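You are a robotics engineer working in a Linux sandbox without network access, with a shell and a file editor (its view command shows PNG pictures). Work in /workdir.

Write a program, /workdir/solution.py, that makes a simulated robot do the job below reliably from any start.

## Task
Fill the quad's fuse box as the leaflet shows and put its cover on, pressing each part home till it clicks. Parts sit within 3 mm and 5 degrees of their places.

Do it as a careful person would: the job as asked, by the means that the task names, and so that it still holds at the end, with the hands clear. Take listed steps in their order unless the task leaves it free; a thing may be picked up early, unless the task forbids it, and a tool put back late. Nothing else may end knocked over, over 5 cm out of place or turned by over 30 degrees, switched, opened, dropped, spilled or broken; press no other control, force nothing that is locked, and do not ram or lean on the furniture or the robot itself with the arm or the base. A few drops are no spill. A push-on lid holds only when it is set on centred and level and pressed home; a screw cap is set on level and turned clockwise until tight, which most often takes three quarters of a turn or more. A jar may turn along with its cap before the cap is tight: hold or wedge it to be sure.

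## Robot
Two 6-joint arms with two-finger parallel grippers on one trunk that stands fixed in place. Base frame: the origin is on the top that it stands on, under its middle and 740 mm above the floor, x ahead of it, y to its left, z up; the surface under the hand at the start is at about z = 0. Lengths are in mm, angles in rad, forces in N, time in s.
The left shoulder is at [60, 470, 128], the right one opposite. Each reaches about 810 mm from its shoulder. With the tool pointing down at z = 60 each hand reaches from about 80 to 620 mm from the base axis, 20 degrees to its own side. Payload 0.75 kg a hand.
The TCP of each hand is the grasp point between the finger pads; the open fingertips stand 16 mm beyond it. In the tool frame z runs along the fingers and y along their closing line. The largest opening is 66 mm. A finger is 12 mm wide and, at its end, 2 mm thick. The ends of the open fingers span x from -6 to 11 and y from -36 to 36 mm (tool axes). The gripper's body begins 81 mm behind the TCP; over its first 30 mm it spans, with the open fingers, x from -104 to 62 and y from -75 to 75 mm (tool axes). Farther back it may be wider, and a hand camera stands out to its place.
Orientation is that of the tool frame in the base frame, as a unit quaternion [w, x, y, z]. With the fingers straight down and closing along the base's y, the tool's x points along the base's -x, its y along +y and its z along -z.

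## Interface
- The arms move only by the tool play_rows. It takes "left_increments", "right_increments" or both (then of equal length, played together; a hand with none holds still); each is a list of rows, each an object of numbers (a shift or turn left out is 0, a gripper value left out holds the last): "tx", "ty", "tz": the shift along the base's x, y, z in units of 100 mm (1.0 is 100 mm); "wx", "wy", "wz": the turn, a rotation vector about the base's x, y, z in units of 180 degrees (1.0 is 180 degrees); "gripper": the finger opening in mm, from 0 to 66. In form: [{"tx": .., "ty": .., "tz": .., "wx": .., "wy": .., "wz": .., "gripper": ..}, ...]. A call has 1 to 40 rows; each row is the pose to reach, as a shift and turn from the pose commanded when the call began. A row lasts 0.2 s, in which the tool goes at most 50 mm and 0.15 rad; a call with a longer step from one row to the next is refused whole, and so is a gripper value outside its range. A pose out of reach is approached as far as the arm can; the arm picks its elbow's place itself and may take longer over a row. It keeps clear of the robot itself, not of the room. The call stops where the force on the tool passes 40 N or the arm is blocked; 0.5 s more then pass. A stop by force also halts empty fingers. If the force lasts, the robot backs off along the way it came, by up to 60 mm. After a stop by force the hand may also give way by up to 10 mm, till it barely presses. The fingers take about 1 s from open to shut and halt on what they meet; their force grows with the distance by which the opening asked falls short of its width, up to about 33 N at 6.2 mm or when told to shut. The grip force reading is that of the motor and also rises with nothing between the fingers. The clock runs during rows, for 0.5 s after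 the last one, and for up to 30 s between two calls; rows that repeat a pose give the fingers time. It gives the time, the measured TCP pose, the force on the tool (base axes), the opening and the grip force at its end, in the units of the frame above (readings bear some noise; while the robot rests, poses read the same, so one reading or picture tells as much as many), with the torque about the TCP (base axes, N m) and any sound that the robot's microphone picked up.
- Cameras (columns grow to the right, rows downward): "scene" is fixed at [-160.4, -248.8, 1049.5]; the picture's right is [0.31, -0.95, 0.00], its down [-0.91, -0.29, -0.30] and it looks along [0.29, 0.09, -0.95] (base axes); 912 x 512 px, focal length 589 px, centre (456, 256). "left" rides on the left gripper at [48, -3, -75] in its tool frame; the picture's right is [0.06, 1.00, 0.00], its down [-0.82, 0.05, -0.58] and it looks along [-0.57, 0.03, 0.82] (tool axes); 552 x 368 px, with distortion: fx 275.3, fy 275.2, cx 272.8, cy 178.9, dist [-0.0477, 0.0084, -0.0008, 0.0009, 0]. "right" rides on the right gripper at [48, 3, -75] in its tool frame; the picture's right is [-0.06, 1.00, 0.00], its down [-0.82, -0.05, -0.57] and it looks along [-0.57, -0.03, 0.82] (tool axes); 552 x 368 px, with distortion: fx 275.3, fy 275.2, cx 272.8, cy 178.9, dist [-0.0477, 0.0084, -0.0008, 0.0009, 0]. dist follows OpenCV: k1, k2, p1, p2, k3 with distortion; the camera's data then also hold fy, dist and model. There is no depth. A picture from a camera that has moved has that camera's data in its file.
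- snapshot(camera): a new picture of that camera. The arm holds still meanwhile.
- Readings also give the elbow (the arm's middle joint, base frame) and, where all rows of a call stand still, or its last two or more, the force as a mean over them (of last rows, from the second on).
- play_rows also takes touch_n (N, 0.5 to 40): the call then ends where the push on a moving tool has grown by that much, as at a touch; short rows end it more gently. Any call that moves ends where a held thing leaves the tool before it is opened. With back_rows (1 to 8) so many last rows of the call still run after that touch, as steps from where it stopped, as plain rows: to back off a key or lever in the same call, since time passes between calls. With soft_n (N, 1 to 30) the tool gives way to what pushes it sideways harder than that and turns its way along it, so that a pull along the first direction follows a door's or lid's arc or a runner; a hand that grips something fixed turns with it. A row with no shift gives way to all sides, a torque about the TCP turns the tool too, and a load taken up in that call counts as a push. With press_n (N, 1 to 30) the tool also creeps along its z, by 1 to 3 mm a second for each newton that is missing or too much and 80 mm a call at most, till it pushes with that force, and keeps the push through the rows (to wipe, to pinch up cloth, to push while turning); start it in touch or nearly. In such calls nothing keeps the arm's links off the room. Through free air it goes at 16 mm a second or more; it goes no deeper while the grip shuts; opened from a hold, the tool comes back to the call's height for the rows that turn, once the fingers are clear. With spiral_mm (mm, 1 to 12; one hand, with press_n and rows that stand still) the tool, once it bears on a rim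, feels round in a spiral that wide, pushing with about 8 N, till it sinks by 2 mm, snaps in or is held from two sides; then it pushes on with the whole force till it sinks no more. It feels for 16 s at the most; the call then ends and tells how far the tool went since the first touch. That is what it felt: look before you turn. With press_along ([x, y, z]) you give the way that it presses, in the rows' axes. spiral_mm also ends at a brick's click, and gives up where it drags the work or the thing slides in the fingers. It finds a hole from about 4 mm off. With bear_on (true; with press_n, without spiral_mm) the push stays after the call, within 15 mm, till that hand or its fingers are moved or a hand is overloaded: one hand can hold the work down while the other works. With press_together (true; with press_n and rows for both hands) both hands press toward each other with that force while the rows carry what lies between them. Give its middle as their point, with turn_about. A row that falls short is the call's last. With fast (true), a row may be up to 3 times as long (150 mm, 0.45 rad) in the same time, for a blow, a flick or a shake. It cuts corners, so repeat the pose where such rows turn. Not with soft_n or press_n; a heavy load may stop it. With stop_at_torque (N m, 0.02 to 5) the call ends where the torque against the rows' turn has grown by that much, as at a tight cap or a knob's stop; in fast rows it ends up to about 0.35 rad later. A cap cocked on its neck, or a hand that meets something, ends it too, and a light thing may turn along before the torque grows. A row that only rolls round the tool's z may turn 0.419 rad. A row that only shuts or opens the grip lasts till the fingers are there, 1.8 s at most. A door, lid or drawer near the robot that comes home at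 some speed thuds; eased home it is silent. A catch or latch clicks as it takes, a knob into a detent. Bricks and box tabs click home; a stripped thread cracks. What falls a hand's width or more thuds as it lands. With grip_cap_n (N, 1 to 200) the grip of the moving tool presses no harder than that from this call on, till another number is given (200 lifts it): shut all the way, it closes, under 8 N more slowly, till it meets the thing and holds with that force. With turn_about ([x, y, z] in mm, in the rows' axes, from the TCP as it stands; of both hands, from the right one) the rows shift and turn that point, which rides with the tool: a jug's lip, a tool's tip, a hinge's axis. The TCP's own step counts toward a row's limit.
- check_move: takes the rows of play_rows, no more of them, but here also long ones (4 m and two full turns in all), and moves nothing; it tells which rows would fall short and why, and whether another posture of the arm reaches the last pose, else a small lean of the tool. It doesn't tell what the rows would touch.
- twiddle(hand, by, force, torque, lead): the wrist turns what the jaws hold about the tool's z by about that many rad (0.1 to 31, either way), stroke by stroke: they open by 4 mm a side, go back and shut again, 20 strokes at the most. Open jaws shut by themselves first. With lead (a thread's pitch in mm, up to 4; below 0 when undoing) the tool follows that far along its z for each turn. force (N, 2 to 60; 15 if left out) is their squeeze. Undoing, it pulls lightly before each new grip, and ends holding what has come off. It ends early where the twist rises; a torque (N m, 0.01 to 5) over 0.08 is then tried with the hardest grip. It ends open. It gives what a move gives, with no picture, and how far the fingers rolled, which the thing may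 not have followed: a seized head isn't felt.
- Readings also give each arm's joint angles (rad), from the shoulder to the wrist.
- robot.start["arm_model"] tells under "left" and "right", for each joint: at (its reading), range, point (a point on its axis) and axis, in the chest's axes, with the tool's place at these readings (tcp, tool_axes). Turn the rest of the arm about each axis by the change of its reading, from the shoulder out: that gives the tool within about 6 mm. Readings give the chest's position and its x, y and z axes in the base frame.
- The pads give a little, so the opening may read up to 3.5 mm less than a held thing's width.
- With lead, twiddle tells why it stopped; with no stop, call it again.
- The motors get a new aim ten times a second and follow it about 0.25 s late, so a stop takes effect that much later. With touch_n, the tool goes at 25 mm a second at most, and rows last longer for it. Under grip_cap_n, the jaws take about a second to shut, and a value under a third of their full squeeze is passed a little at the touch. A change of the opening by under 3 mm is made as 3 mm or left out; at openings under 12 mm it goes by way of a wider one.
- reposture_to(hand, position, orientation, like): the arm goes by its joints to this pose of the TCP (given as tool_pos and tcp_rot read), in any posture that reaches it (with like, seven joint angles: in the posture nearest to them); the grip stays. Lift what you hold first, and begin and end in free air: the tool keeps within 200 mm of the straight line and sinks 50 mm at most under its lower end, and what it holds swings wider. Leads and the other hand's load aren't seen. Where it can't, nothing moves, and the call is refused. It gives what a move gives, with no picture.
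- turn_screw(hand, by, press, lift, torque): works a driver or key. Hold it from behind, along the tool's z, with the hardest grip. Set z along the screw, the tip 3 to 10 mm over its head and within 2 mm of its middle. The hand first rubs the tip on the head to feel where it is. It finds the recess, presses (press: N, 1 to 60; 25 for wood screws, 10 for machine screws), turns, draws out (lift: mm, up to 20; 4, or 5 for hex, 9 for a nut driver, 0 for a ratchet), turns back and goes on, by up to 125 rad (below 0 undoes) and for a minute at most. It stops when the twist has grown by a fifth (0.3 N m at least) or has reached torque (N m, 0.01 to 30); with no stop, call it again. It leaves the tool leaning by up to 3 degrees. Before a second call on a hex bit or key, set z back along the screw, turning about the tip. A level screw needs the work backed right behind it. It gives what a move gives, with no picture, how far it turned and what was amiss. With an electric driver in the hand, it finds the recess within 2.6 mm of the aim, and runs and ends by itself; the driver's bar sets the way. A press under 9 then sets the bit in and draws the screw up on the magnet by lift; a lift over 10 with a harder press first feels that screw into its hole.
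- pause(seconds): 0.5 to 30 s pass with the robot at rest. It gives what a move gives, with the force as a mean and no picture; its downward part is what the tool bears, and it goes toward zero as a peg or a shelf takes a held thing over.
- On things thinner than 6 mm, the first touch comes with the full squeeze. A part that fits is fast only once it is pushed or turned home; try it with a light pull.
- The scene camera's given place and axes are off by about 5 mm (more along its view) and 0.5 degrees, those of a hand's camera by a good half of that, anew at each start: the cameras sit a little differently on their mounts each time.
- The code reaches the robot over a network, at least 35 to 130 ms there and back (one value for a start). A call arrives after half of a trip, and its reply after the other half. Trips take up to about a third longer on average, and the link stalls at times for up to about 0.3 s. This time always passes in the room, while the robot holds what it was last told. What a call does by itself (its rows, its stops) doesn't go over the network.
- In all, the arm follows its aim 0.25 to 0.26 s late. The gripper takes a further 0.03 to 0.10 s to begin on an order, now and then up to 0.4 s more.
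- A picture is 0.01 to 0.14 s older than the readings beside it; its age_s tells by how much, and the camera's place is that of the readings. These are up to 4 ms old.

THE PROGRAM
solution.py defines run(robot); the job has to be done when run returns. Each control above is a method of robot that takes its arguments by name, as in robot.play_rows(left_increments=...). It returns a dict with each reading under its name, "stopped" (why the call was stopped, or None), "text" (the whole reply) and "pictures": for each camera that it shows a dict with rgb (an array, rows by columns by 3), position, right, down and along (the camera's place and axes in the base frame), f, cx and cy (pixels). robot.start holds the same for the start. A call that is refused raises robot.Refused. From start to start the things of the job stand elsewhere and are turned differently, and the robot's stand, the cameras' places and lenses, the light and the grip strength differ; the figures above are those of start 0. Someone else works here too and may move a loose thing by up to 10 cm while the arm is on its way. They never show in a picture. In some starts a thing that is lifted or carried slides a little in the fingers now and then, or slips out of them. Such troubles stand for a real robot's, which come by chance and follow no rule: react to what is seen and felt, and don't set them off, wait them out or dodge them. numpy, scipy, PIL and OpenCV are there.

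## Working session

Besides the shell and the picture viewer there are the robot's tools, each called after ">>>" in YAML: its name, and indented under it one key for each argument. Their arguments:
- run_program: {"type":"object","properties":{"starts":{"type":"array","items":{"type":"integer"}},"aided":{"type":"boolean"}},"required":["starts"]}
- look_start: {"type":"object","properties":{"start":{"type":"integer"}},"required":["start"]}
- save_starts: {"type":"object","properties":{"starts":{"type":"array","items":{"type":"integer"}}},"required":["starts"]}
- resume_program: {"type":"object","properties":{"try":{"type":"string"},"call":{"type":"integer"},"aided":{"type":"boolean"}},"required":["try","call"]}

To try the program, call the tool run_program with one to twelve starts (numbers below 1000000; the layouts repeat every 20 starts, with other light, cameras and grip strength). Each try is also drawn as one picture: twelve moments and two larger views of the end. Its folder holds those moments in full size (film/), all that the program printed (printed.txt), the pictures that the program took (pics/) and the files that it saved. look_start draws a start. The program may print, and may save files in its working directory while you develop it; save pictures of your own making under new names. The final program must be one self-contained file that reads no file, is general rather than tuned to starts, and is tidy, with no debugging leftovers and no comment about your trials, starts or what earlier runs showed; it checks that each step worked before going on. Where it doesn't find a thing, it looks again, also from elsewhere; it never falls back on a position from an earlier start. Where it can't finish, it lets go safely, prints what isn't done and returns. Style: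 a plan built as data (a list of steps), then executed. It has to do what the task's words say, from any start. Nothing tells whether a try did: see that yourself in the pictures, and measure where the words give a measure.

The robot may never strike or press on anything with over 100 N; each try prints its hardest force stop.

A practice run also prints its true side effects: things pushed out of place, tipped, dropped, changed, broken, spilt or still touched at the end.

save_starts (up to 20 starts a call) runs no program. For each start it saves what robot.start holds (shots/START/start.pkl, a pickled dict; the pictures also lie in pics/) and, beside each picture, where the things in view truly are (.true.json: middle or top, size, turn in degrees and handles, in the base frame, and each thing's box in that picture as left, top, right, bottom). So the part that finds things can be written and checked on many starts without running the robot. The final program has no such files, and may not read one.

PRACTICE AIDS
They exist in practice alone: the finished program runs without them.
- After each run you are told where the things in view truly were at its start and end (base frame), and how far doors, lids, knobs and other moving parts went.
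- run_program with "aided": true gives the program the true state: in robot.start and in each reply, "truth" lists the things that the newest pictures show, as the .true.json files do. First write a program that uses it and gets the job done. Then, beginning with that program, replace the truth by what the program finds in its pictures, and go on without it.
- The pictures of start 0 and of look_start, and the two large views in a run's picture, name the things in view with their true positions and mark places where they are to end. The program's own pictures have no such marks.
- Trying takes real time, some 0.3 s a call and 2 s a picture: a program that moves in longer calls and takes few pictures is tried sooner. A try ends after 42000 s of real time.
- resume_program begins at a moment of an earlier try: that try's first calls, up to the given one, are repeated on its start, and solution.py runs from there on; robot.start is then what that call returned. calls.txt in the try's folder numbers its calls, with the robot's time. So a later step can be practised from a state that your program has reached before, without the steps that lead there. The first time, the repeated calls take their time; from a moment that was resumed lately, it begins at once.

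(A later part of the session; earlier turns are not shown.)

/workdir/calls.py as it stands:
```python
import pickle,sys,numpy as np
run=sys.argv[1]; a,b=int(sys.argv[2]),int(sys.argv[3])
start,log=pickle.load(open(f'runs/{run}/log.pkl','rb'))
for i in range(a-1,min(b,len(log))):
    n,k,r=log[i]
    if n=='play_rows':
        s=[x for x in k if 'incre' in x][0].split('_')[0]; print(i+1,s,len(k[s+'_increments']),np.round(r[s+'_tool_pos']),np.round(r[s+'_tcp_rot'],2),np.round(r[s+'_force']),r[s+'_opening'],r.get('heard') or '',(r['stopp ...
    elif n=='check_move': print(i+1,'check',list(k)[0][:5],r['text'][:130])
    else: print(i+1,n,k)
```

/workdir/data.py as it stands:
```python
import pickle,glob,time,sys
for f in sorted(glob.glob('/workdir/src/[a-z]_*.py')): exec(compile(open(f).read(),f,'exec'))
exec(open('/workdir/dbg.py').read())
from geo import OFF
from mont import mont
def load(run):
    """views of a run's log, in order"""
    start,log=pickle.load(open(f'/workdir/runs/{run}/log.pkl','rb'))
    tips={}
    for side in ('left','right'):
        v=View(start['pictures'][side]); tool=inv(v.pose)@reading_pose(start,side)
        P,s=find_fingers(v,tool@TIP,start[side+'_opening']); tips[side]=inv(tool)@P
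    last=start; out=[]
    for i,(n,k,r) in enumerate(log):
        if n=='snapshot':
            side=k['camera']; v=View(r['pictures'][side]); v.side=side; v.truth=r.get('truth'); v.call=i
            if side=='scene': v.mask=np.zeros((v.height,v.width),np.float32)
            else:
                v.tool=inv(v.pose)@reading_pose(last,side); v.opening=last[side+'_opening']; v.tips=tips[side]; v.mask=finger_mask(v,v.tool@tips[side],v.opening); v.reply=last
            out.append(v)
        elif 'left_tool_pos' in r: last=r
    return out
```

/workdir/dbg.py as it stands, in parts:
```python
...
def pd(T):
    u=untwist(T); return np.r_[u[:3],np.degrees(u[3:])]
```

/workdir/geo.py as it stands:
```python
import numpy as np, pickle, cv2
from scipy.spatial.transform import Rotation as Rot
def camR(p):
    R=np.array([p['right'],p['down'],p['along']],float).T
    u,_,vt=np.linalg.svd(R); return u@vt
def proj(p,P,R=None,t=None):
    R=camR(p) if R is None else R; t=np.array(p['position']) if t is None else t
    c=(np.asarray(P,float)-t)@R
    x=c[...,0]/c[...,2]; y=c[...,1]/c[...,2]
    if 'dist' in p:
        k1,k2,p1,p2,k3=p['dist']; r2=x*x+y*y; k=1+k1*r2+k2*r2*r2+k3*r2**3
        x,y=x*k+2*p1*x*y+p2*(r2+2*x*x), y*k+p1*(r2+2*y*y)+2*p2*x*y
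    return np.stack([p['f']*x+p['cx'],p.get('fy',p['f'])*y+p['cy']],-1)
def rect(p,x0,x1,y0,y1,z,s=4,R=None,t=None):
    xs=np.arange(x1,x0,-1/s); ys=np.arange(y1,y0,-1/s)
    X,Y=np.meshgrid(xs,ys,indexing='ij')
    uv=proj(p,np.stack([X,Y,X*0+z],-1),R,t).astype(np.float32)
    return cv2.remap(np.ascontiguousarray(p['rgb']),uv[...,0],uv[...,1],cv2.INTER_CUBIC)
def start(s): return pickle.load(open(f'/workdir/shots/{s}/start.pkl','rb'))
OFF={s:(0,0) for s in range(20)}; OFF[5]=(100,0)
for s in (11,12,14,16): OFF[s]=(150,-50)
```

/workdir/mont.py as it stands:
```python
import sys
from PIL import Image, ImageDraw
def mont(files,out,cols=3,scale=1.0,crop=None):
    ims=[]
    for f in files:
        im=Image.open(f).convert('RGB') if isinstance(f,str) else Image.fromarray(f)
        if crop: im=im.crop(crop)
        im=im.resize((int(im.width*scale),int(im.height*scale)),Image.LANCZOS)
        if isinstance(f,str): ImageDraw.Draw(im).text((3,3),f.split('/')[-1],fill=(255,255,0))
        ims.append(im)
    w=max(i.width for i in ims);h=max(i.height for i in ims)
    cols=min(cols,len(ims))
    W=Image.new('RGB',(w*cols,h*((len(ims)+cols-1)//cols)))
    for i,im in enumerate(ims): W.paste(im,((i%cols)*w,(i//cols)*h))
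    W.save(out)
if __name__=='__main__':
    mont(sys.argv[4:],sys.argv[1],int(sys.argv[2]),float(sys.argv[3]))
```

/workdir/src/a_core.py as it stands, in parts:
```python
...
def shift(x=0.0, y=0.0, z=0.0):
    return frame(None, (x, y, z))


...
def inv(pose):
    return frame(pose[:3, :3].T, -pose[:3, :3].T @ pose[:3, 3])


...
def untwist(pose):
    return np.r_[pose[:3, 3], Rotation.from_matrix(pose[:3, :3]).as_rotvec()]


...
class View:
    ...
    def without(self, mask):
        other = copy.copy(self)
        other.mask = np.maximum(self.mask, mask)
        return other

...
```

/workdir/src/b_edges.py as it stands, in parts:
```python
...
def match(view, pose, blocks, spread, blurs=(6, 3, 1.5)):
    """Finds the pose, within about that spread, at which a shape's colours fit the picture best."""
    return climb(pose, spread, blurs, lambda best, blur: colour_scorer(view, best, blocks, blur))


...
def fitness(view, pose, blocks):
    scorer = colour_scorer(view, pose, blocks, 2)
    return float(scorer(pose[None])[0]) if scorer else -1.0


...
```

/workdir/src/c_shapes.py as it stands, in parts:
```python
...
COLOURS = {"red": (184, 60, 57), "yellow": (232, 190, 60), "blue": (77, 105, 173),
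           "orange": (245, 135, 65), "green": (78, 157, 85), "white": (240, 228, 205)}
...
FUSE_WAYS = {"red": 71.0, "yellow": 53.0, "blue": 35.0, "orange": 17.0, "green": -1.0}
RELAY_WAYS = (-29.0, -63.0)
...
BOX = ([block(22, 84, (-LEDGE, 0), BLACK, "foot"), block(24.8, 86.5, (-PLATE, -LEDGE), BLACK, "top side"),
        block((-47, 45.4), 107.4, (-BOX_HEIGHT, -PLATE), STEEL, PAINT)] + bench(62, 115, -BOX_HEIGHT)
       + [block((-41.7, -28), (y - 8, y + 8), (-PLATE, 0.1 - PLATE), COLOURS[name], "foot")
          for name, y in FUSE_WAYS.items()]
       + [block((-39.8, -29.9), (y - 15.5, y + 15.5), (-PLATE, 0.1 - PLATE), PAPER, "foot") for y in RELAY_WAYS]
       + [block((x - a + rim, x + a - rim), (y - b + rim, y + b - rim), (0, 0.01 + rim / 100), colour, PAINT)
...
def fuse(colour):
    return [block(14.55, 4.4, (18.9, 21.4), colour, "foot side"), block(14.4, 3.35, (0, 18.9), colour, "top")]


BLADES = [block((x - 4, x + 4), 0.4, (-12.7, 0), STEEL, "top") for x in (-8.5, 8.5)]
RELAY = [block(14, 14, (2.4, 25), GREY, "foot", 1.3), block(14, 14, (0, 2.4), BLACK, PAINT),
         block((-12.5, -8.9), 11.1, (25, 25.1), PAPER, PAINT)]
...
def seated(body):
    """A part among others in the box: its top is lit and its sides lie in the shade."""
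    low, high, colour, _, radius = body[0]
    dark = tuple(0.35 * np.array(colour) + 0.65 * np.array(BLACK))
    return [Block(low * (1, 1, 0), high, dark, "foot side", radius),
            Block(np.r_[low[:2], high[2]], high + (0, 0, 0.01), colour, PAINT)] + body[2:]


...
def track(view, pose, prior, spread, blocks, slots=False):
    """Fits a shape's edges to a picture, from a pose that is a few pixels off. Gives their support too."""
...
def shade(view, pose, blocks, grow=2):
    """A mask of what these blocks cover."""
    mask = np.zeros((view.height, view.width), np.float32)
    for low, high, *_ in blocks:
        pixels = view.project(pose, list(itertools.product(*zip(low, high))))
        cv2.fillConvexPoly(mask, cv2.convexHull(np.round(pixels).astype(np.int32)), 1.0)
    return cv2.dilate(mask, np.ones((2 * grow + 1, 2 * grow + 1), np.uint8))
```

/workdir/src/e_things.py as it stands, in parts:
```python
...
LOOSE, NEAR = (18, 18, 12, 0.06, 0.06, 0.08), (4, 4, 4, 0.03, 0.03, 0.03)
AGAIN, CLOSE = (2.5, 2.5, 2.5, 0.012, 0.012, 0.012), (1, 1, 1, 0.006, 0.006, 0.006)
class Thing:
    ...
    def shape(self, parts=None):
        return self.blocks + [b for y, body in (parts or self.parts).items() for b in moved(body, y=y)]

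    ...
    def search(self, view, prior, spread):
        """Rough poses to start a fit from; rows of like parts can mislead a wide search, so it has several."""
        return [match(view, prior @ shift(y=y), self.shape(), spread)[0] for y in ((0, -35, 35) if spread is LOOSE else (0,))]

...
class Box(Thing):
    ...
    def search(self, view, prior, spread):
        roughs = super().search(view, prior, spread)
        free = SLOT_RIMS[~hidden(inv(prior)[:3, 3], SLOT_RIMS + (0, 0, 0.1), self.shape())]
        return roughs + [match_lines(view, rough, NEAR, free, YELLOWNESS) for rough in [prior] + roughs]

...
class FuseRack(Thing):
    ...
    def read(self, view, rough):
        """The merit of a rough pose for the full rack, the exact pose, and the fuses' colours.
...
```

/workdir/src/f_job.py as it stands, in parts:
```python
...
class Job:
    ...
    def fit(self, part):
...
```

```bash
cd /workdir && python mont.py v/a.png 3 0.45 runs/032_start1003/d414_strays.jpg runs/032_start1003/d430_strays.jpg runs/032_start1005/d448_strays.jpg runs/032_start1005/d452_strays.jpg runs/032_start1006/d423_see.jpg runs/032_start1056/d417_strays.jpg;  for s in 1041 1042; do echo == $s; grep -A290 "strays" runs/032_start$s/notes.txt | grep "strays\|fault\|spot" | sed 's/([^()]*, -129.0, 4[01].0], 0, -90.0)//' | uniq -f1 | cut -c1-190 | head -30; done
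```

```text
== 1041
383 strays [ 106. -326. 294.] [('H', 142, -312, -12, -140, 4), ('S', 137, -28, -3, 120, 10)] [, ([158.0, -320.0, 18.0], 180, -50.0)]
387 strays [ 111. -368. 195.] [('H', 146, -312, -4, 39, 2)] [, ([158.0, -320.0, 18.0], 180, -50.0)]
396 fault stopped in row 4 (right hand): the force on the tool passed its limit at 48 N (the readings are from after the stop); the commanded pose is now the measured one
403 colours spot -38 [ 264. -110.] 125 0.062 661
404 colours spot 52 [286. 33.] -179 0.031 833
408 strays [ 113. -369. 196.] [('H', 146, -312, -4, -141, 3)] [, ([158.0, -320.0, 18.0], 180, -50.0)]
417 fault stopped in row 4 (right hand): the force on the tool passed its limit at 40 N (the readings are from after the stop); the commanded pose is now the measured one
423 colours spot -38 [ 286. -121.] 172 0.057 661
424 colours spot 52 [286. 33.] -179 0.031 833
428 strays [ 113. -369. 197.] [('H', 153, -341, -6, 41, 2)] [, ([165.0, -349.0, 18.0], 180, -48.0)]
437 fault stopped in row 4 (right hand): the force on the tool passed its limit at 55 N (the readings are from after the stop); the commanded pose is now the measured one
444 colours spot -38 [ 264. -110.] 125 0.062 662
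445 colours spot 52 [286. 33.] -179 0.031 833
449 strays [ 114. -394. 196.] [('S', 149, -181, -1, 100, 5), ('H', 154, -340, -4, -139, 1)] [, ([165.0, -349.0, 18.0], 180, -48.0)]
459 fault the hand bumped into something
464 colours spot -38 [ 286. -121.] 172 0.057 662
465 colours spot 52 [286. 33.] -179 0.031 833
469 strays [ 115. -392. 198.] [('H', 154, -340, -5, -139, 2), ('S', 148, -183, 0, 107, 2)] [, ([165.0, -349.0, 18.0], 180, -48.0)]
482 fault stopped in row 4 (right hand): the force on the tool passed its limit at 48 N (the readings are from after the stop); the commanded pose is now the measured one
488 colours spot -38 [ 286. -121.] 172 0.059 662
489 colours spot 52 [286. 33.] -179 0.031 833
493 strays [ 114. -391. 197.] [('H', 154, -340, -5, -138, 2), ('S', 149, -181, -1, 98, 4)] [, ([165.0, -349.0, 18.0], 180, -48.0)]
529 strays [ 252. -176. 196.] [('H', 283, -115, -5, -8, 2)] [, ([289.0, -122.0, 18.0], 180, -97.0)]
563 strays [257. -31. 196.] [('S', 269, 41, -4, -176, 1), ('S', 269, 42, -4, -176, 2)] [, ([277.0, 30.0, 14.0], 90, -87.0)]
602 strays [ 253. -182. 198.] [('S', 280, -116, -5, 174, 5), ('S', 282, -116, -5, 173, 3)] [, ([287.0, -130.0, 14.0], 90, -96.0)]
635 strays [259. -32. 194.] [('P', 270, 38, 9, -177, 2), ('S', 269, 34, 18, -85, 10), ('S', 268, 37, 9, -87, 3)] [, ([277.0, 33.0, 18.0], 0, 94.0)]
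647 fault the dropped relay isn't where it was seen
652 colours spot -38 [ 286. -121.] 172 0.057 662
653 colours spot 52 [286. 33.] -179 0.031 831
657 strays [243. -22. 197.] [('P', 272, 38, 7, -177, 6), ('S', 270, 35, 11, 2, 10), ('S', 271, 37, 13, -86, 9), ('R', 269, 38, 8, -176, 3)] [, ([277.0, 33.0, 18.0], 0, 94.0)]
== 1042
417 strays [ 75. -327. 285.] [('S', 24, -281, -12, 19, 7)] [([46.0, -274.0, 14.0], 90, -156.0), ([128.0, -129.0, 41.0], 1, -90.0)]
421 strays [ 33. -336. 188.] [('S', 36, -297, 0, 19, 5), ('S', 36, -293, -1, 19, 4)] [([46.0, -274.0, 14.0], 90, -156.0), ([128.0, -129.0, 41.0], 1, -90.0)]
456 strays [ 206. -152. 190.] [] [([217.0, -101.0, 105.0], 89, -108.0), ([128.0, -129.0, 41.0], 1, -90.0)]
460 strays [ 76. -326. 286.] [('S', 157, -45, -12, 108, 11)] [([73.0, -297.0, 190.0], 91, -91.0), ([128.0, -129.0, 41.0], 1, -90.0)]
464 strays [ 143. -102. 188.] [] [([143.0, -49.0, 102.0], 90, -96.0), ([128.0, -129.0, 41.0], 1, -90.0)]
468 strays [ 121. -176. 288.] [('S', 146, -40, 18, 86, 2), ('S', 89, -16, -6, -98, 12), ('S', 200, -255, -18, -8, 2)] [([119.0, -146.0, 192.0], 91, -97.0), ([128.0, -129.0, 41.0], 1, -90.0)]
472 strays [ 83. -74. 190.] [] [([76.0, -21.0, 104.0], 90, -86.0), ([128.0, -129.0, 41.0], 1, -90.0)]
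476 strays [ 166. -305. 188.] [] [([186.0, -257.0, 102.0], 91, -116.0), ([128.0, -129.0, 41.0], 1, -90.0)]
480 strays [ 98. -251. 286.] [] [([97.0, -222.0, 190.0], 92, -95.0), ([128.0, -129.0, 41.0], 1, -90.0)]
484 strays [ 82. -345. 285.] [('S', 151, -45, -7, 110, 13)] [([82.0, -315.0, 190.0], 92, -94.0), ([128.0, -129.0, 41.0], 1, -90.0)]
488 strays [ 65. -422. 286.] [] [([64.0, -392.0, 190.0], 93, -91.0), ([128.0, -129.0, 41.0], 1, -90.0)]
492 strays [ 92. -319. 286.] [] [([74.0, -311.0, 193.0], 94, -20.0), ([128.0, -129.0, 41.0], 1, -90.0)]
496 strays [ 61. -311. 286.] [] [([88.0, -291.0, 187.0], 95, -160.0), ([128.0, -129.0, 41.0], 1, -90.0)]
496 fault a relay was dropped and is nowhere to be seen
498 colours spot -38 [242. -99.] 179 0.021 662
501 colours spot 52 [330. 11.] 126 0.034 850
505 strays [ 206. -150. 188.] [] [([217.0, -98.0, 102.0], 93, -107.0), ([128.0, -129.0, 41.0], 1, -90.0)]
509 strays [ 75. -325. 286.] [] [([73.0, -295.0, 189.0], 94, -90.0), ([128.0, -129.0, 41.0], 1, -90.0)]
513 strays [ 124. -175. 288.] [('S', 149, -23, -8, 87, 4)] [([156.0, -329.0, 14.0], 90, -53.0), ([127.0, -129.0, 41.0], 2, -90.0)]
517 strays [ 97. -251. 286.] [('S', 147, -58, -2, 142, 7)] [([156.0, -329.0, 14.0], 90, -53.0), ([127.0, -129.0, 41.0], 2, -90.0)]
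521 strays [ 82. -346. 285.] [('S', 145, -347, -14, 33, 5), ('H', 146, -347, -22, -148, 4), ('S', 158, -40, -11, 91, 13)] [([156.0, -329.0, 14.0], 90, -53.0), ([127.0, -129.0, 41.0], 2, -90.
525 strays [ 109. -396. 188.] [('S', 141, -338, 7, 31, 3), ('S', 141, -337, 2, 32, 8)] [([156.0, -329.0, 14.0], 90, -53.0), ([127.0, -129.0, 41.0], 2, -90.0)]
557 strays [ 204. -152. 188.] [] [([321.0, -81.0, 14.0], 90, 140.0), ([127.0, -129.0, 41.0], 2, -90.0)]
561 strays [ 76. -326. 288.] [('S', 153, -45, -14, 125, 12)] [([321.0, -81.0, 14.0], 90, 140.0), ([127.0, -129.0, 41.0], 2, -90.0)]
565 strays [ 124. -176. 286.] [('S', 148, -44, 24, 86, 6)] [([321.0, -81.0, 14.0], 90, 140.0), ([127.0, -129.0, 41.0], 2, -90.0)]
569 strays [ 98. -250. 286.] [] [([321.0, -81.0, 14.0], 90, 140.0), ([127.0, -129.0, 41.0], 2, -90.0)]
573 strays [ 81. -345. 287.] [('S', 318, -112, -6, 45, 2)] [([321.0, -81.0, 14.0], 90, 140.0), ([127.0, -129.0, 41.0], 2, -90.0)]
577 strays [ 282. -160. 188.] [('S', 312, -91, 9, 50, 4), ('S', 312, -89, 2, 46, 6)] [([321.0, -81.0, 14.0], 90, 140.0), ([127.0, -129.0, 41.0], 2, -90.0)]
610 strays [ 220. -149. 188.] [('S', 232, -91, 1, 179, 3)] [([244.0, -92.0, 14.0], 90, -86.0), ([127.0, -129.0, 41.0], 2, -90.0)]
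648 strays [304. -38. 189.] [('P', 314, 19, 18, 129, 3), ('S', 312, 18, 22, -51, 11), ('S', 318, 27, 8, 36, 13), ('S', 312, 22, 13, 37, 2)] [([325.0, 26.0, 18.0], 0, 41.0), ([127.0, -129.0, 
```

View /workdir/v/a.png

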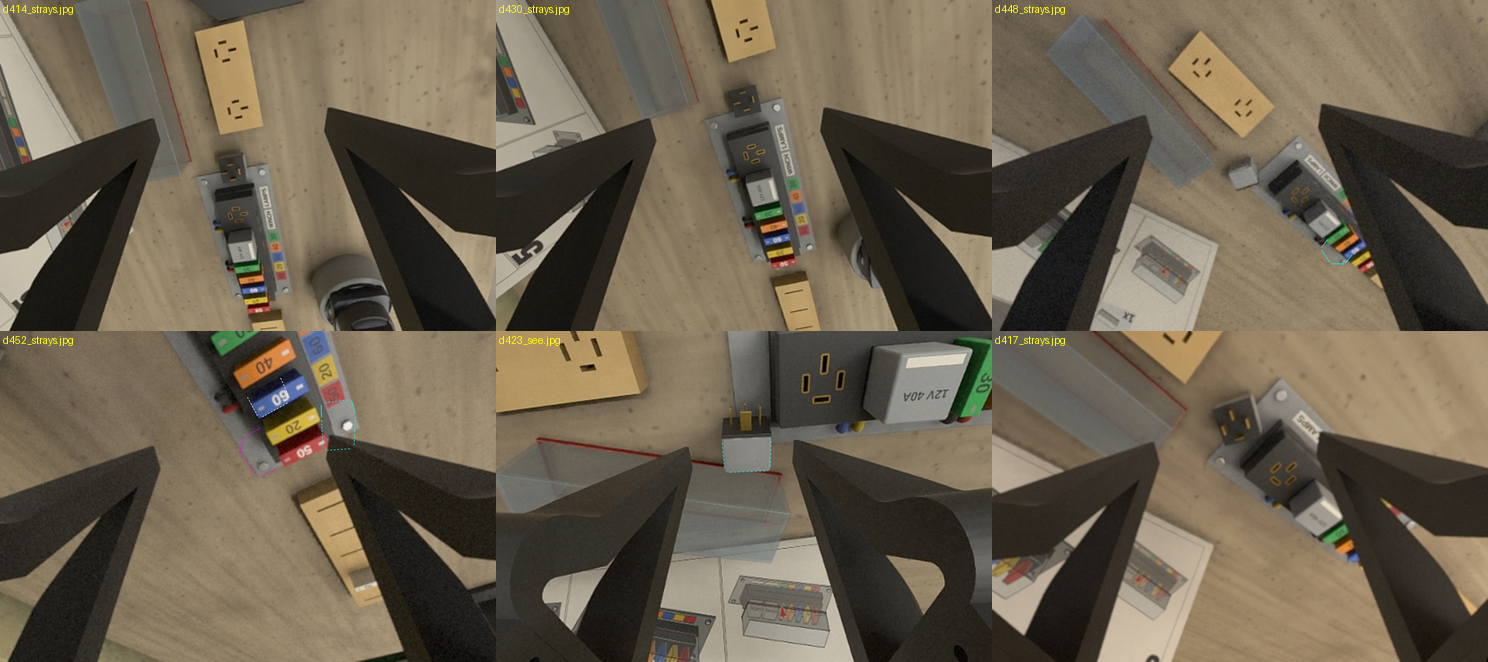

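```bash
cd /workdir && cat > moves.py <<'EOF'
import pickle,sys,numpy as np
for run in sys.argv[2:]:
    start,log=pickle.load(open(f'runs/{run}/log.pkl','rb')); last=None; pos=None
    for i,(n,k,r) in enumerate(log):
        if n=='play_rows': s=[x for x in k if 'incre' in x][0].split('_')[0]; pos=(s,np.round(r[s+'_tool_pos']))
        for t in r.get('truth') or []:
            if sys.argv[1] in t['name']:
                c=np.r_[t['centre'],t['yaw']]
                if last is None or np.abs(c-last).max()>2: print(run,i+1,c,pos,'prev seen',seen if last is not None else '')
                last=c; seen=i+1
EOF
python moves.py leaflet 032_start1041 032_start1042; grep "^4[2-5][0-9] " runs/032_start1042/notes.txt | cut -c1-160 | grep -v down; grep -A400 "^648 strays" runs/032_start1042/notes.txt | grep -v "sink\|down\|spot" | sed 's/ \[(\[.*//' | cut -c1-140 | sed -n '1,12p;34,60p'
```

```text
032_start1041 1 [ 383. -355.  133.  -84.] ('left', array([250., 400., 334.])) prev seen 
032_start1041 508 [ 388. -354.  133.  -86.] ('right', array([ 288., -122.,  103.])) prev seen 507
032_start1041 509 [ 405. -356.  133.  -90.] ('right', array([ 289., -122.,   48.])) prev seen 508
032_start1041 582 [ 427. -356.  133.  -96.] ('right', array([ 290., -128.,   50.])) prev seen 581
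032_start1041 583 [ 431. -357.  133.  -97.] ('right', array([ 291., -128.,   45.])) prev seen 582
032_start1042 1 [ 412. -336.  133.  -76.] ('left', array([251., 401., 336.])) prev seen 
032_start1042 575 [ 423. -330.  133.  -79.] ('right', array([ 312., -121.,  121.])) prev seen 574
032_start1042 576 [ 426. -329.  133.  -80.] ('right', array([ 314., -122.,  114.])) prev seen 575
032_start1042 588 [ 431. -333.  133.  -81.] ('right', array([317., -89.,  22.])) prev seen 587
421 strays [ 33. -336. 188.] [('S', 36, -297, 0, 19, 5), ('S', 36, -293, -1, 19, 4)] [([46.0, -274.0, 14.0], 90, -156.0), ([128.0, -129.0, 41.0], 1, -90.0)]
421 colours options [ 9.7 10.7 9.4 11.6 4.2 4.9 4.5 5.7 4.3 5.4 4.6 6.6 4.4 5. 4.4 5.3]
426 see dropped relay m 0.78 w 4 sl 0/0 [-1. 9. 6.7 3.6 0.2 -0.5]
429 see dropped relay m 0.67 w 4 sl 0/0 [ 2.2 0.4 0.5 0.6 -1.3 -0.1]
431 see dropped relay m 0.69 w 4 sl 0/0 [ 1.8 0.2 0.2 0.2 0. -0.3]
456 strays [ 206. -152. 190.] [] [([217.0, -101.0, 105.0], 89, -108.0), ([128.0, -129.0, 41.0], 1, -90.0)]
648 strays [304. -38. 189.] [('P', 314, 19, 18, 129, 3), ('S', 312, 18, 22, -51, 11), ('S', 318, 27, 8, 36, 13), ('S', 312, 22, 13, 37, 2)]
648 colours options [2.5 2.8 3. 3.3 1.3 1.6 1.8 2.1 5.1 5.4 5.9 5.8 2.2 3.2 2.4 4. ]
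653 see dropped relay m 0.84 w 4 sl 0/0 [-5.5 -4.4 -1.3 0.3 -1.7 -1.6]
656 see dropped relay m -1.00 w 4 sl 0/0 [-1.5 -1.1 -0.9 -1.2 3.7 0.8]
656 see dropped relay m -1.00 w 18 sl 0/0 [ 0.8 0.2 -4.1 3.7 1.7 1. ]
656 fault the dropped relay isn't where it was seen
669 strays [284. -33. 189.] [('P', 313, 17, 16, 128, 5), ('S', 312, 13, 29, -143, 11), ('S', 313, 19, 8, -52, 4), ('S', 313, 19, 7, -52, 4)]
669 colours options [2. 2.9 2.7 3.4 1.9 3.2 2.1 4. 5.2 6. 6.4 6.1 2.7 3.4 2.4 6.9]
674 see dropped relay m 0.81 w 4 sl 0/0 [-4.9 -6.3 0.3 0.2 -0.2 -0.9]
677 see dropped relay m -1.00 w 4 sl 0/0 [-1. -0.9 -1. -1.1 2.7 0.5]
677 see dropped relay m -1.00 w 18 sl 0/0 [-1.7 -1.2 -1.1 -1.7 5.5 -0. ]
677 fault the dropped relay isn't where it was seen
764 see dropped relay m 0.85 w 4 sl 0/0 [-0.8 -1.1 0.4 -0.1 0.2 -0.3]
766 see dropped relay m 0.96 w 4 sl 0/0 [-2.4 -0. 1. 0.1 0.9 0.9]
791 strays [308. -42. 188.] [('P', 328, 9, 16, 2, 3), ('S', 330, 8, 23, -85, 8), ('S', 328, 13, 12, 2, 1), ('S', 326, 4, 24, -179, 4)]
795 see fuse box m 2.46 w 4 sl 4/4 [ 0. -1.5 -2.2 0.4 0.7 0.6]
798 see dropped relay m 0.74 w 4 sl 0/0 [ 5.6 -2.5 1.1 -0.3 2.8 0.4]
801 see dropped relay m 0.64 w 4 sl 0/0 [ 1.9 -0.2 1.5 -0. -1.6 -0.6]
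805 see dropped relay m 0.95 w 4 sl 0/0 [ 0.8 -1. -0.8 -0.4 -0.2 -0.2]
811 feel lamps relay s 0.72 [-0.1 -1.2 -1.4 0.1 0.2 0.1] 26.9
811 lifted [205.2 197.7] h 54.9 [ 1.2 -0.2 6.3] [-0. 0. -2.] ([345.0, 16.0, 79.0], 0, -85.0)
815 feel lamps relay s 0.71 S [-0.1 -1.2 -1.3 0.1 0.3 0.1] 26.9
815 see fuse box m 2.65 w 2.5 sl 3/3 [-0.1 0.2 0.5 -0.3 0.2 -0.2]
815 hover [ 1.3 -8.4] h 61.0 [ 0.3 -0.3 0.3] [-1. -2. 0.] ([130.0, -172.0, 102.0], 0, -90.0)
817 feel lamps relay s 0.70 S [-0. -1.3 -1.3 -0.1 0.1 0.1] 26.9
817 see fuse box m 2.48 w 2.5 sl 1/1 [ 1.4 -0.3 -0.2 -0.1 -0.3 -0.1]
817 hover [-1.2 -7. ] h 44.7 [ 0.1 0. -0. ] [0. 0. 1.] ([126.0, -171.0, 86.0], 0, -90.0)
819 feel lamps relay s 0.65 S [-0.1 -1.2 -1.4 -0. 0.2 0.2] 26.9
819 see fuse box m 1.91 w 1 sl 0/1 [ 1. -0.2 -0.2 -0. -0. -1. ]
819 hover [-1.1 -0.2] h 25.3 [-0.1 0.4 0.9] [0. 1. 1.] ([125.0, -164.0, 66.0], 1, -90.0)
821 feel lamps relay s 0.63 S [-0.3 -1.1 -1.8 -0.2 0.5 0.1] 26.9
821 see fuse box m 1.91 w 1 sl 0/0 [-0.8 -0. 0.2 0. -0.9 0.1]
821 hover [0.7 0.3] h 16.3 [0.1 1. 0.1] [ 0. -1. 2.] ([126.0, -164.0, 58.0], 0, -91.0)
855 fault it doesn't find its way in
861 feel lamps relay s 0.70 [-0.2 -1.4 -1. -0.2 0.5 0. ] 26.9
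861 see fuse box m 2.58 w 2.5 sl 3/3 [-2. 0.1 -0.4 0.3 1.1 0.9]
861 hover [-0.8 -8.7] h 63.1 [-0.6 -0.6 -0.7] [-0. 0. 1.] ([127.0, -172.0, 104.0], 1, -91.0)
863 feel lamps relay s 0.72 S [-0.2 -1.4 -1. -0.2 0.5 0. ] 26.9
863 see fuse box m 2.46 w 2.5 sl 1/1 [ 1.8 -0.2 -0. -0.2 -0.2 -0.1]
```

```bash
cd /workdir && python mont.py v/a.png 3 0.45 runs/032_start1042/d656_see.jpg runs/032_start1042/d815_see.jpg runs/032_start1042/d819_see.jpg runs/032_start1042/d821_see.jpg runs/032_start1042/d821_feel.jpg runs/032_start1042/d867_see.jpg; grep "^8[2-7][0-9] " runs/032_start1042/notes.txt | sed -n '4,16p;28,50p' | cut -c1-130
```

```text
822 sink [0. 0.] [ 0.7 -0.1] h 11.9 [-0.1 -0.1 -0.1] [ 0. -0. 1.] ([125.0, -164.0, 54.0], 1, -91.0)
823 sink [0. 0.] [-0.8 0. ] h 11.3 [-0.1 -0.1 -0.1] [1. 0. 1.] ([123.0, -164.0, 53.0], 1, -91.0)
824 sink [0. 0.] [ 0.4 -0.7] h 9.7 [ 0.1 -0. 0. ] [-0. 0. 1.] ([124.0, -165.0, 52.0], 1, -90.0)
825 sink [0. 0.] [0.3 0.9] h 9.3 [ 0.1 -0. 0. ] [-0. -2. 1.] ([124.0, -163.0, 51.0], 1, -90.0)
826 sink [0. 0.] [-0.1 1.7] h 9.2 [ 0.3 -0.2 0. ] [1. 0. 8.] ([124.0, -162.0, 51.0], 1, -90.0)
827 sink [0. 0.] [-0.2 -2.1] h 9.4 [-0.1 0.1 0. ] [0. 4. 0.] ([123.0, -166.0, 51.0], 1, -90.0)
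828 sink [0. 0.] [-0.4 -1.1] h 9.1 [0.1 0.1 0. ] [-1. -4. 6.] ([123.0, -165.0, 51.0], 1, -90.0)
829 sink [0. 0.] [0. 1.7] h 9.0 [0. 0.1 0. ] [-2. -5. 7.] ([124.0, -162.0, 51.0], 1, -90.0)
830 sink [0. 0.] [0.3 1.7] h 8.9 [ 0.5 -0.2 -0.1] [1. 3. 6.] ([124.0, -163.0, 51.0], 1, -91.0)
831 sink [0. 0.] [0. 1.3] h 8.9 [ 0. 0.3 -0.3] [-1. -2. 9.] ([124.0, -163.0, 51.0], 1, -91.0)
832 sink [0. 0.] [ 0.2 -1.1] h 9.2 [ 0. -0.3 0.1] [2. 5. 6.] ([124.0, -165.0, 51.0], 1, -90.0)
833 sink [0. 0.] [ 0.5 -0.5] h 9.2 [0. 0.2 0. ] [-3. -7. 14.] ([124.0, -165.0, 51.0], 1, -90.0)
834 sink [0. 1.] [0.4 0.4] h 9.0 [-0.1 0.2 -0. ] [-1. -8. 14.] ([124.0, -164.0, 51.0], 1, -91.0)
846 sink [-1.3 -0.5] [2.5 0.4] h 8.5 [ 0.1 -0.7 0.2] [14. 6. 6.] ([126.0, -164.0, 51.0], 1, -90.0)
847 sink [3.1 0.4] [2.5 0.4] h 8.5 [ 0.2 -0.3 0.4] [13. 2. 16.] ([126.0, -164.0, 51.0], 1, -90.0)
848 sink [ 0. -1.9] [-3.8 -1. ] h 8.7 [ 0.2 0.7 -0.4] [17. 7. 8.] ([120.0, -165.0, 51.0], 0, -91.0)
849 sink [-3. -0.9] [-9.5 -2.3] h 8.2 [-0.3 0.7 -0.2] [ 3. -6. 15.] ([114.0, -165.0, 51.0], 1, -91.0)
850 sink [-3. -0.9] [-8.9 -1.5] h 8.3 [-0.3 0.6 0.2] [-5. -8. 19.] ([115.0, -165.0, 51.0], 1, -90.0)
851 sink [-3. -1.7] [-3. -1.] h 8.4 [0.2 0.1 0.2] [-4. 1. 12.] ([120.0, -165.0, 51.0], 1, -90.0)
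852 sink [0. 1.9] [0.7 2.3] h 8.8 [-0.3 -0.2 0.4] [-5. -6. 17.] ([124.0, -162.0, 51.0], 1, -90.0)
853 sink [0. 2.3] [0.7 2.4] h 8.8 [-0.1 -0.2 -0. ] [-2. 3. 10.] ([124.0, -162.0, 51.0], 1, -90.0)
854 sink [0. 2.3] [0.7 2.4] h 8.8 [ 0.2 -0. -0.3] [-2. 4. 10.] ([125.0, -162.0, 51.0], 1, -91.0)
855 fault it doesn't find its way in
861 feel lamps relay s 0.70 [-0.2 -1.4 -1. -0.2 0.5 0. ] 26.9
861 see fuse box m 2.58 w 2.5 sl 3/3 [-2. 0.1 -0.4 0.3 1.1 0.9]
861 hover [-0.8 -8.7] h 63.1 [-0.6 -0.6 -0.7] [-0. 0. 1.] ([127.0, -172.0, 104.0], 1, -91.0)
863 feel lamps relay s 0.72 S [-0.2 -1.4 -1. -0.2 0.5 0. ] 26.9
863 see fuse box m 2.46 w 2.5 sl 1/1 [ 1.8 -0.2 -0. -0.2 -0.2 -0.1]
863 hover [-1.2 -6.7] h 46.2 [ 0.4 -0.1 -0.1] [-1. 0. 2.] ([126.0, -171.0, 87.0], 0, -90.0)
865 feel lamps relay s 0.63 S [-0.4 -1.3 -1.2 -0.4 0.9 0.1] 26.9
865 see fuse box m 1.77 w 1 sl 0/1 [-0.4 0.7 -0.2 0.2 -0.2 0.3]
865 hover [ 1. -0.5] h 24.6 [-0.4 0.3 -0.2] [0. 0. 2.] ([127.0, -164.0, 65.0], 1, -90.0)
869 feel lamps relay s 0.62 S [-0.4 -1.3 -1.3 -0.5 1. 0.1] 26.9
869 see fuse box m 1.88 w 1 sl 0/0 [ 0.6 -0.2 -0. -0.2 -0.1 0.2]
869 hover [-1.1 0.6] h 16.0 [-0. 0.3 -0.3] [-1. -3. -2.] ([125.0, -163.0, 57.0], 0, -90.0)
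870 sink [0. 0.] [0.3 1.2] h 14.9 [ 0.3 -0. 0.3] [ 0. 3. -1.] ([126.0, -163.0, 56.0], 1, -89.0)Traceback (most recent call last):
  File "/workdir/mont.py", line 17, in <module>
    mont(sys.argv[4:],sys.argv[1],int(sys.argv[2]),float(sys.argv[3]))
    ~~~~^^^^^^^^^^^^^^^^^^^^^^^^^^^^^^^^^^^^^^^^^^^^^^^^^^^^^^^^^^^^^^
  File "/workdir/mont.py", line 6, in mont
    im=Image.open(f).convert('RGB') if isinstance(f,str) else Image.fromarray(f)
       ~~~~~~~~~~^^^
    fp = builtins.open(filename, "rb")
FileNotFoundError: [Errno 2] No such file or directory: 'runs/032_start1042/d867_see.jpg'
```

View /workdir/v/a.png

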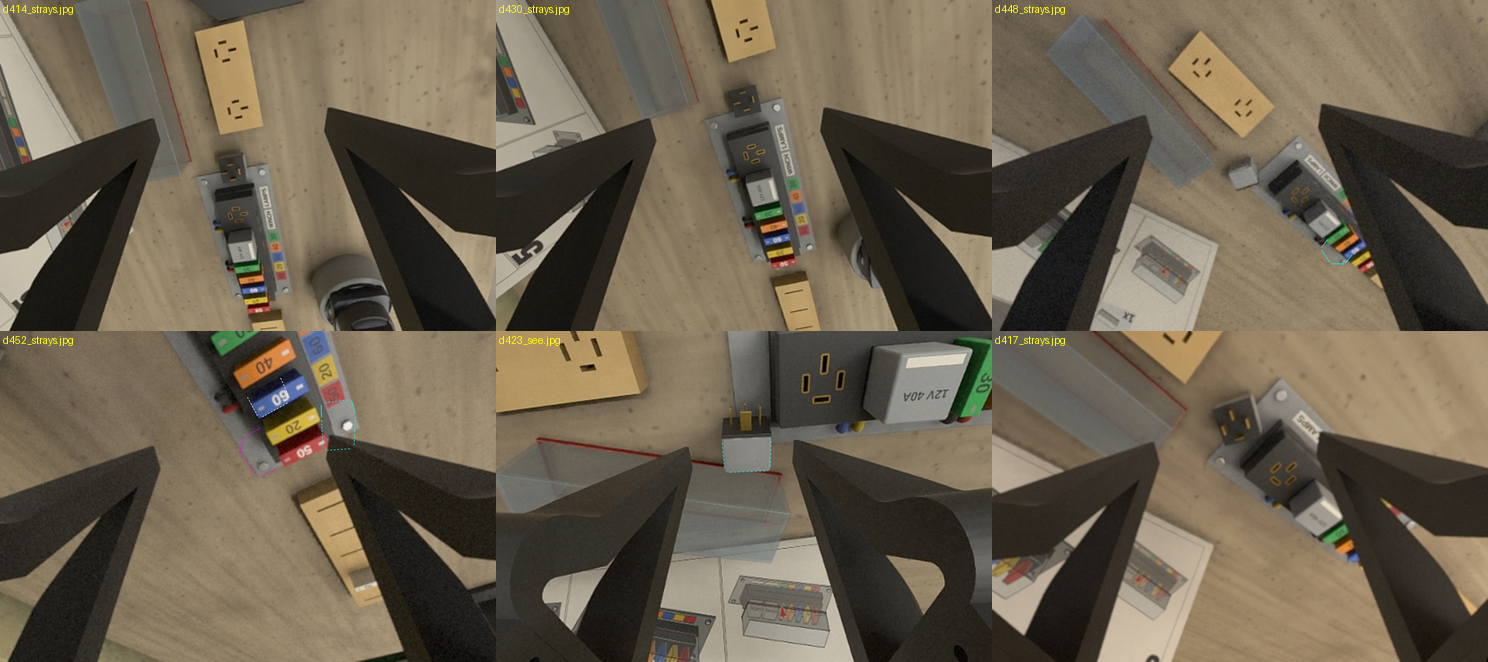

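```bash
cd /workdir && python mont.py v/b.png 3 0.45 runs/032_start1042/d656_see.jpg runs/032_start1042/d815_see.jpg runs/032_start1042/d819_see.jpg runs/032_start1042/d821_see.jpg runs/032_start1042/d821_feel.jpg runs/032_start1042/d869_see.jpg
```

```text
(no output)
```

View /workdir/v/b.png

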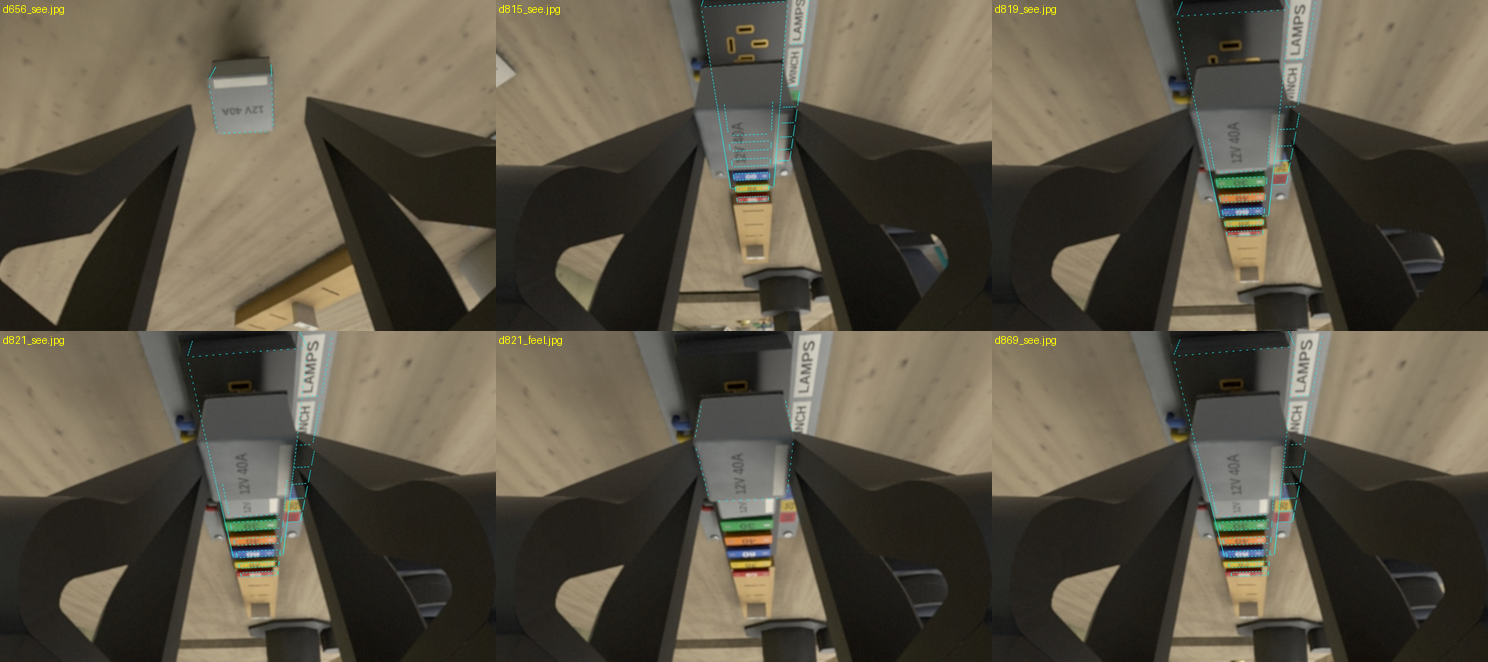

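```bash
cd /workdir && grep "feel lamps" runs/032_start1012/notes.txt | sed -n '4,5p'; python calls.py 032_start1042 820 820;  n=$(grep "feel lamps" runs/032_start1054/notes.txt | sed -n '5p' | cut -d' ' -f1); python mont.py v/b.png 2 0.7 runs/032_start1042/d821_see.jpg runs/028_start1020/d$(grep "feel lamps" runs/028_start1020/notes.txt | sed -n '5p' | cut -d' ' -f1)_see.jpg; cat > s20.py <<'EOF'
import re,glob,numpy as np
# error of the believed offset against the truth at the last hover, by part
import collections
E=collections.defaultdict(list)
for f in sorted(glob.glob('runs/03[12]_*/notes.txt')):
    L=open(f).read().split('\n')
    for i,l in enumerate(L[:-1]):
        m=re.match(r'\d+ hover \[\s*(\S+)\s+(\S+)\s*\] h (\S+) .*\(\[(\S+), (\S+), (\S+)\], (\d+), (\S+)\)',l)
        if m and ' sink ' in L[i+1]:
            name=[x for x in L[i-2:i] if ' feel ' in x or 'shifted' in x][0].split()[2]
            x0=min((128,228,278),key=lambda x:abs(x-float(m[4])))
            E[name].append((float(m[4])-x0-float(m[1]),f[5:8]+f[14:18]))
for k,v in E.items():
    a=np.array([x[0] for x in v]); print(k,len(a),a.mean().round(2),a.std().round(2),[(round(x[0],1),x[1]) for x in v if abs(x[0])>1.5])
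EOF
python s20.py
```

```text
560 feel lamps relay s 0.76 S [-0.1 0.5 -0.7 0.7 0.5 -0.1] 26.8
562 feel lamps relay s 0.71 S [-0.1 0.6 -0.9 0.8 0.6 -0.1] 26.8
820 right 2 [ 125. -165.   74.] [ 0.07 -0.66  0.74  0.11] [ 0. -1.  2.] 26.9  
yellow 25 0.0 0.45 []
red 25 0.0 0.31 []
green 24 0.06 0.38 []
orange 24 -0.08 0.48 []
blue 24 -0.05 0.65 []
winch 22 0.1 0.42 []
lamps 16 -0.04 1.04 [(2.2, '0311002'), (-2.7, '0321042'), (-1.9, '0321042')]
s 15 0.11 0.32 []
```

View /workdir/v/b.png

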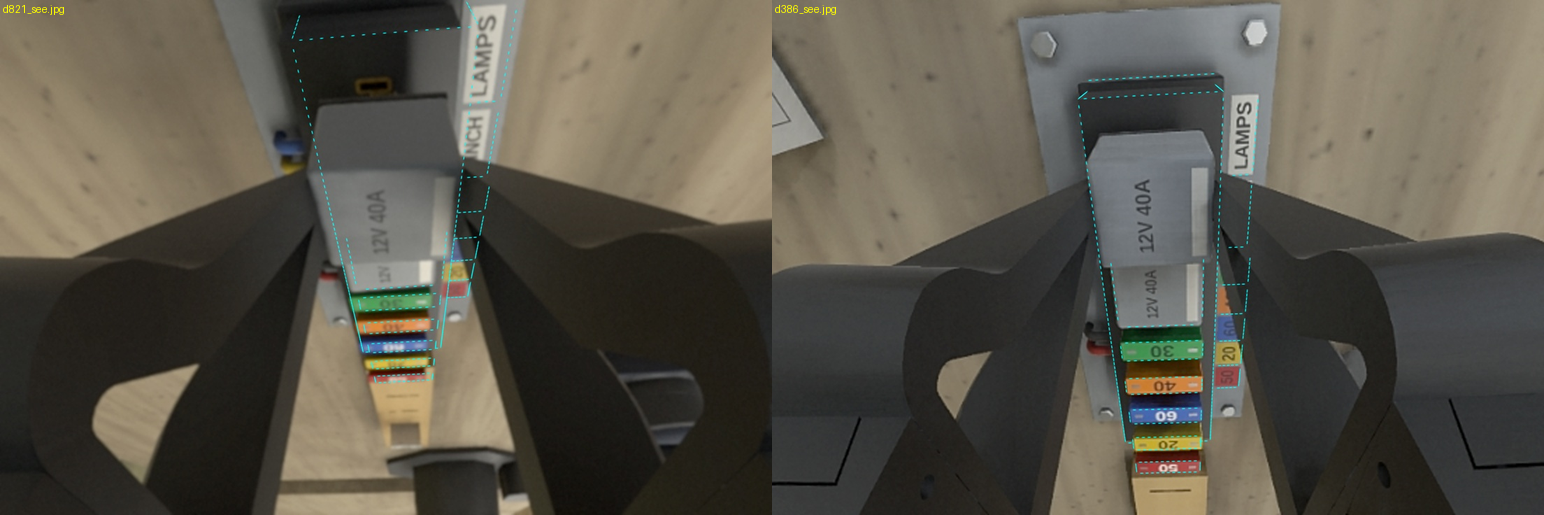

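```bash
cd /workdir && cat > s21.py <<'EOF'
exec(open('data.py').read())
def cases(r,calls):
    N=pickle.load(open('runs/'+r+'/notes.pkl','rb')); vs={v.call+1:v for v in load(r)}
    for i,n in enumerate(N):
        if n[1]=='see' and n[2]=='fuse box' and (calls is None or n[0] in calls) and n[8] is not None and not n[7]:
            f=[m for m in N[max(0,i-3):i] if m[1]=='feel' and m[0]==n[0]]
            if not f: continue
            f=f[0]; body=RELAY if 'relay' in f[2] else fuse(COLOURS[f[2].split()[0]])+BLADES
            v=vs[n[0]]; v=v.without(shade(v,f[7]@n[8],body))
            parts={y:seated(RELAY if y in RELAY_WAYS else fuse(COLOURS[[k for k,w in FUSE_WAYS.items() if w==y][0]])) for y in n[6]}
            yield n,f,v,Box('b',BOX,33,parts)
if __name__=='__main__':
  ims=[]
  for n,f,v,box in cases('032_start1042',(817,819,821,865)):
    prior=inv(v.pose)@n[4]; sp=AGAIN if n[0]==817 else CLOSE; seat=shift(y=-63)
    print(n[0])
    for s in [prior]+box.search(v,prior,NEAR)+[prior@shift(x=x) for x in (-3,-1.5,1.5,3)]:
        p,m=box.fit(v,s,prior,sp); sh=track(v,s,prior,sp,box.shape(),True)[1]
        print('  start',pd(inv(prior@seat)@s@seat).round(1),'fit',pd(inv(prior@seat)@p@seat).round(1),round(m,2),round(sh,2),round(fitness(v,p,box.shape()),2),'pen',round(0.01*np.sum((untwist(inv(prior)@p)/sp)**2),2))
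EOF
python s21.py
```

```text
817
  start [ 0.  0. -0.  0.  0.  0.] fit [ 1.3 -0.3 -0.1 -0.1 -0.3 -0.1] 2.48 0.93 0.89 pen 0.01
  start [ 3.8  1.1 -0.6 -0.1 -0.5  0.7] fit [ 3.9  0.  -0.8  0.1 -0.2  1. ] 2.01 0.79 0.88 pen 0.04
  start [ 1.4  1.1 -2.5  0.5 -0.1 -0.4] fit [ 1.3 -0.3 -0.1 -0.1 -0.3 -0.1] 2.48 0.93 0.89 pen 0.01
  start [ 1.3  0.9 -2.3  0.5 -0.3 -0.2] fit [ 1.3 -0.3 -0.1 -0.1 -0.3 -0.1] 2.48 0.93 0.89 pen 0.01
  start [-3. -0. -0.  0.  0.  0.] fit [-3.2 -0.3 -0.2 -0.1  0.8  0. ] 1.84 0.71 0.8 pen 0.03
  start [-1.5  0.  -0.   0.   0.   0. ] fit [-1.4  0.2 -1.3  0.4 -0.3  0. ] 1.82 0.65 0.84 pen 0.01
  start [ 1.5 -0.  -0.   0.   0.   0. ] fit [ 1.3 -0.3 -0.1 -0.1 -0.3 -0.1] 2.48 0.93 0.89 pen 0.01
  start [ 3.  0. -0.  0.  0.  0.] fit [ 1.3 -0.3 -0.1 -0.1 -0.3 -0.1] 2.48 0.93 0.89 pen 0.01
819
  start [-0.  0. -0.  0.  0.  0.] fit [ 1.6  0.2 -0.6  0.1 -0.  -0.2] 2.41 0.88 0.86 pen 0.04
  start [ 3.6  1.9 -1.  -0.  -0.3  0.8] fit [ 4.1  0.6 -0.9  0.2 -0.1  1. ] 1.95 0.76 0.86 pen 0.18
  start [-0.  0. -0.  0.  0.  0.] fit [ 1.6  0.2 -0.6  0.1 -0.  -0.2] 2.41 0.88 0.86 pen 0.04
  start [ 3.6  1.9 -1.  -0.  -0.3  0.8] fit [ 4.1  0.6 -0.9  0.2 -0.1  1. ] 1.95 0.76 0.86 pen 0.18
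  start [-3.  0. -0.  0.  0.  0.] fit [-3.3 -0.2 -0.1 -0.   0.5 -0.8] -0.67 0.58 0.77 pen 0.14
  start [-1.5  0.  -0.   0.   0.   0. ] fit [-2.2  0.  -0.3  0.  -0.7 -0.7] 1.77 0.63 0.8 pen 0.1
  start [ 1.5  0.  -0.   0.   0.   0. ] fit [ 1.7  0.3 -0.8  0.2  0.1 -0.1] 2.43 0.9 0.87 pen 0.04
  start [ 3.  0. -0.  0.  0.  0.] fit [ 1.7  0.3 -0.8  0.2  0.1 -0.1] 2.43 0.9 0.87 pen 0.04
821
  start [0. 0. 0. 0. 0. 0.] fit [-0.6 -0.   0.1  0.  -0.8  0.1] 1.93 0.62 0.81 pen 0.07
  start [ 4.6  2.3 -1.3  0.2 -0.5  1. ] fit [ 5.   1.4 -0.9  0.2 -0.4  1.5] 2.04 0.69 0.86 pen 0.35
  start [0. 0. 0. 0. 0. 0.] fit [-0.6 -0.   0.1  0.  -0.8  0.1] 1.93 0.62 0.81 pen 0.07
  start [ 4.6  2.3 -1.3  0.2 -0.5  1. ] fit [ 5.   1.4 -0.9  0.2 -0.4  1.5] 2.04 0.69 0.86 pen 0.35
  start [-3.  0.  0.  0.  0.  0.] fit [-2.8  0.   0.   0.1 -0.5  0.3] 1.85 0.61 0.73 pen 0.12
  start [-1.5  0.  -0.   0.   0.   0. ] fit [-1.9 -0.4  0.3  0.   0.3 -0.6] 1.93 0.64 0.79 pen 0.06
  start [1.5 0.  0.  0.  0.  0. ] fit [ 2.9  0.4 -0.5  0.2  0.   0.6] 2.25 0.9 0.85 pen 0.09
  start [3. 0. 0. 0. 0. 0.] fit [ 3.   0.4 -0.5  0.3  0.   0.6] 2.25 0.9 0.86 pen 0.09
865
  start [ 0.  0. -0.  0.  0.  0.] fit [ 0.   0.7 -0.5  0.2 -0.   0.3] 1.75 0.6 0.82 pen 0.02
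  start [ 4.5  1.7 -0.8  0.1 -0.3  0.9] fit [ 4.4  0.9 -0.4  0.2 -0.   0.9] 1.93 0.73 0.87 pen 0.19
  start [ 0.  0. -0.  0.  0.  0.] fit [ 0.   0.7 -0.5  0.2 -0.   0.3] 1.75 0.6 0.82 pen 0.02
  start [ 4.5  1.7 -0.8  0.1 -0.3  0.9] fit [ 4.4  0.9 -0.4  0.2 -0.   0.9] 1.93 0.73 0.87 pen 0.19
  start [-3.  0. -0.  0.  0.  0.] fit [-3.5  0.4 -0.1  0.1  0.  -0.3] 1.68 0.61 0.74 pen 0.11
  start [-1.5  0.  -0.   0.   0.   0. ] fit [-1.7  0.4 -0.   0.1 -0.4 -0.6] 1.79 0.65 0.8 pen 0.06
  start [ 1.5  0.  -0.   0.   0.   0. ] fit [ 2.   0.5 -0.3  0.2  0.2 -0.2] 2.42 0.89 0.86 pen 0.06
  start [ 3.  0. -0.  0.  0.  0.] fit [ 2.   0.5 -0.3  0.2  0.2 -0.2] 2.43 0.89 0.87 pen 0.06
```

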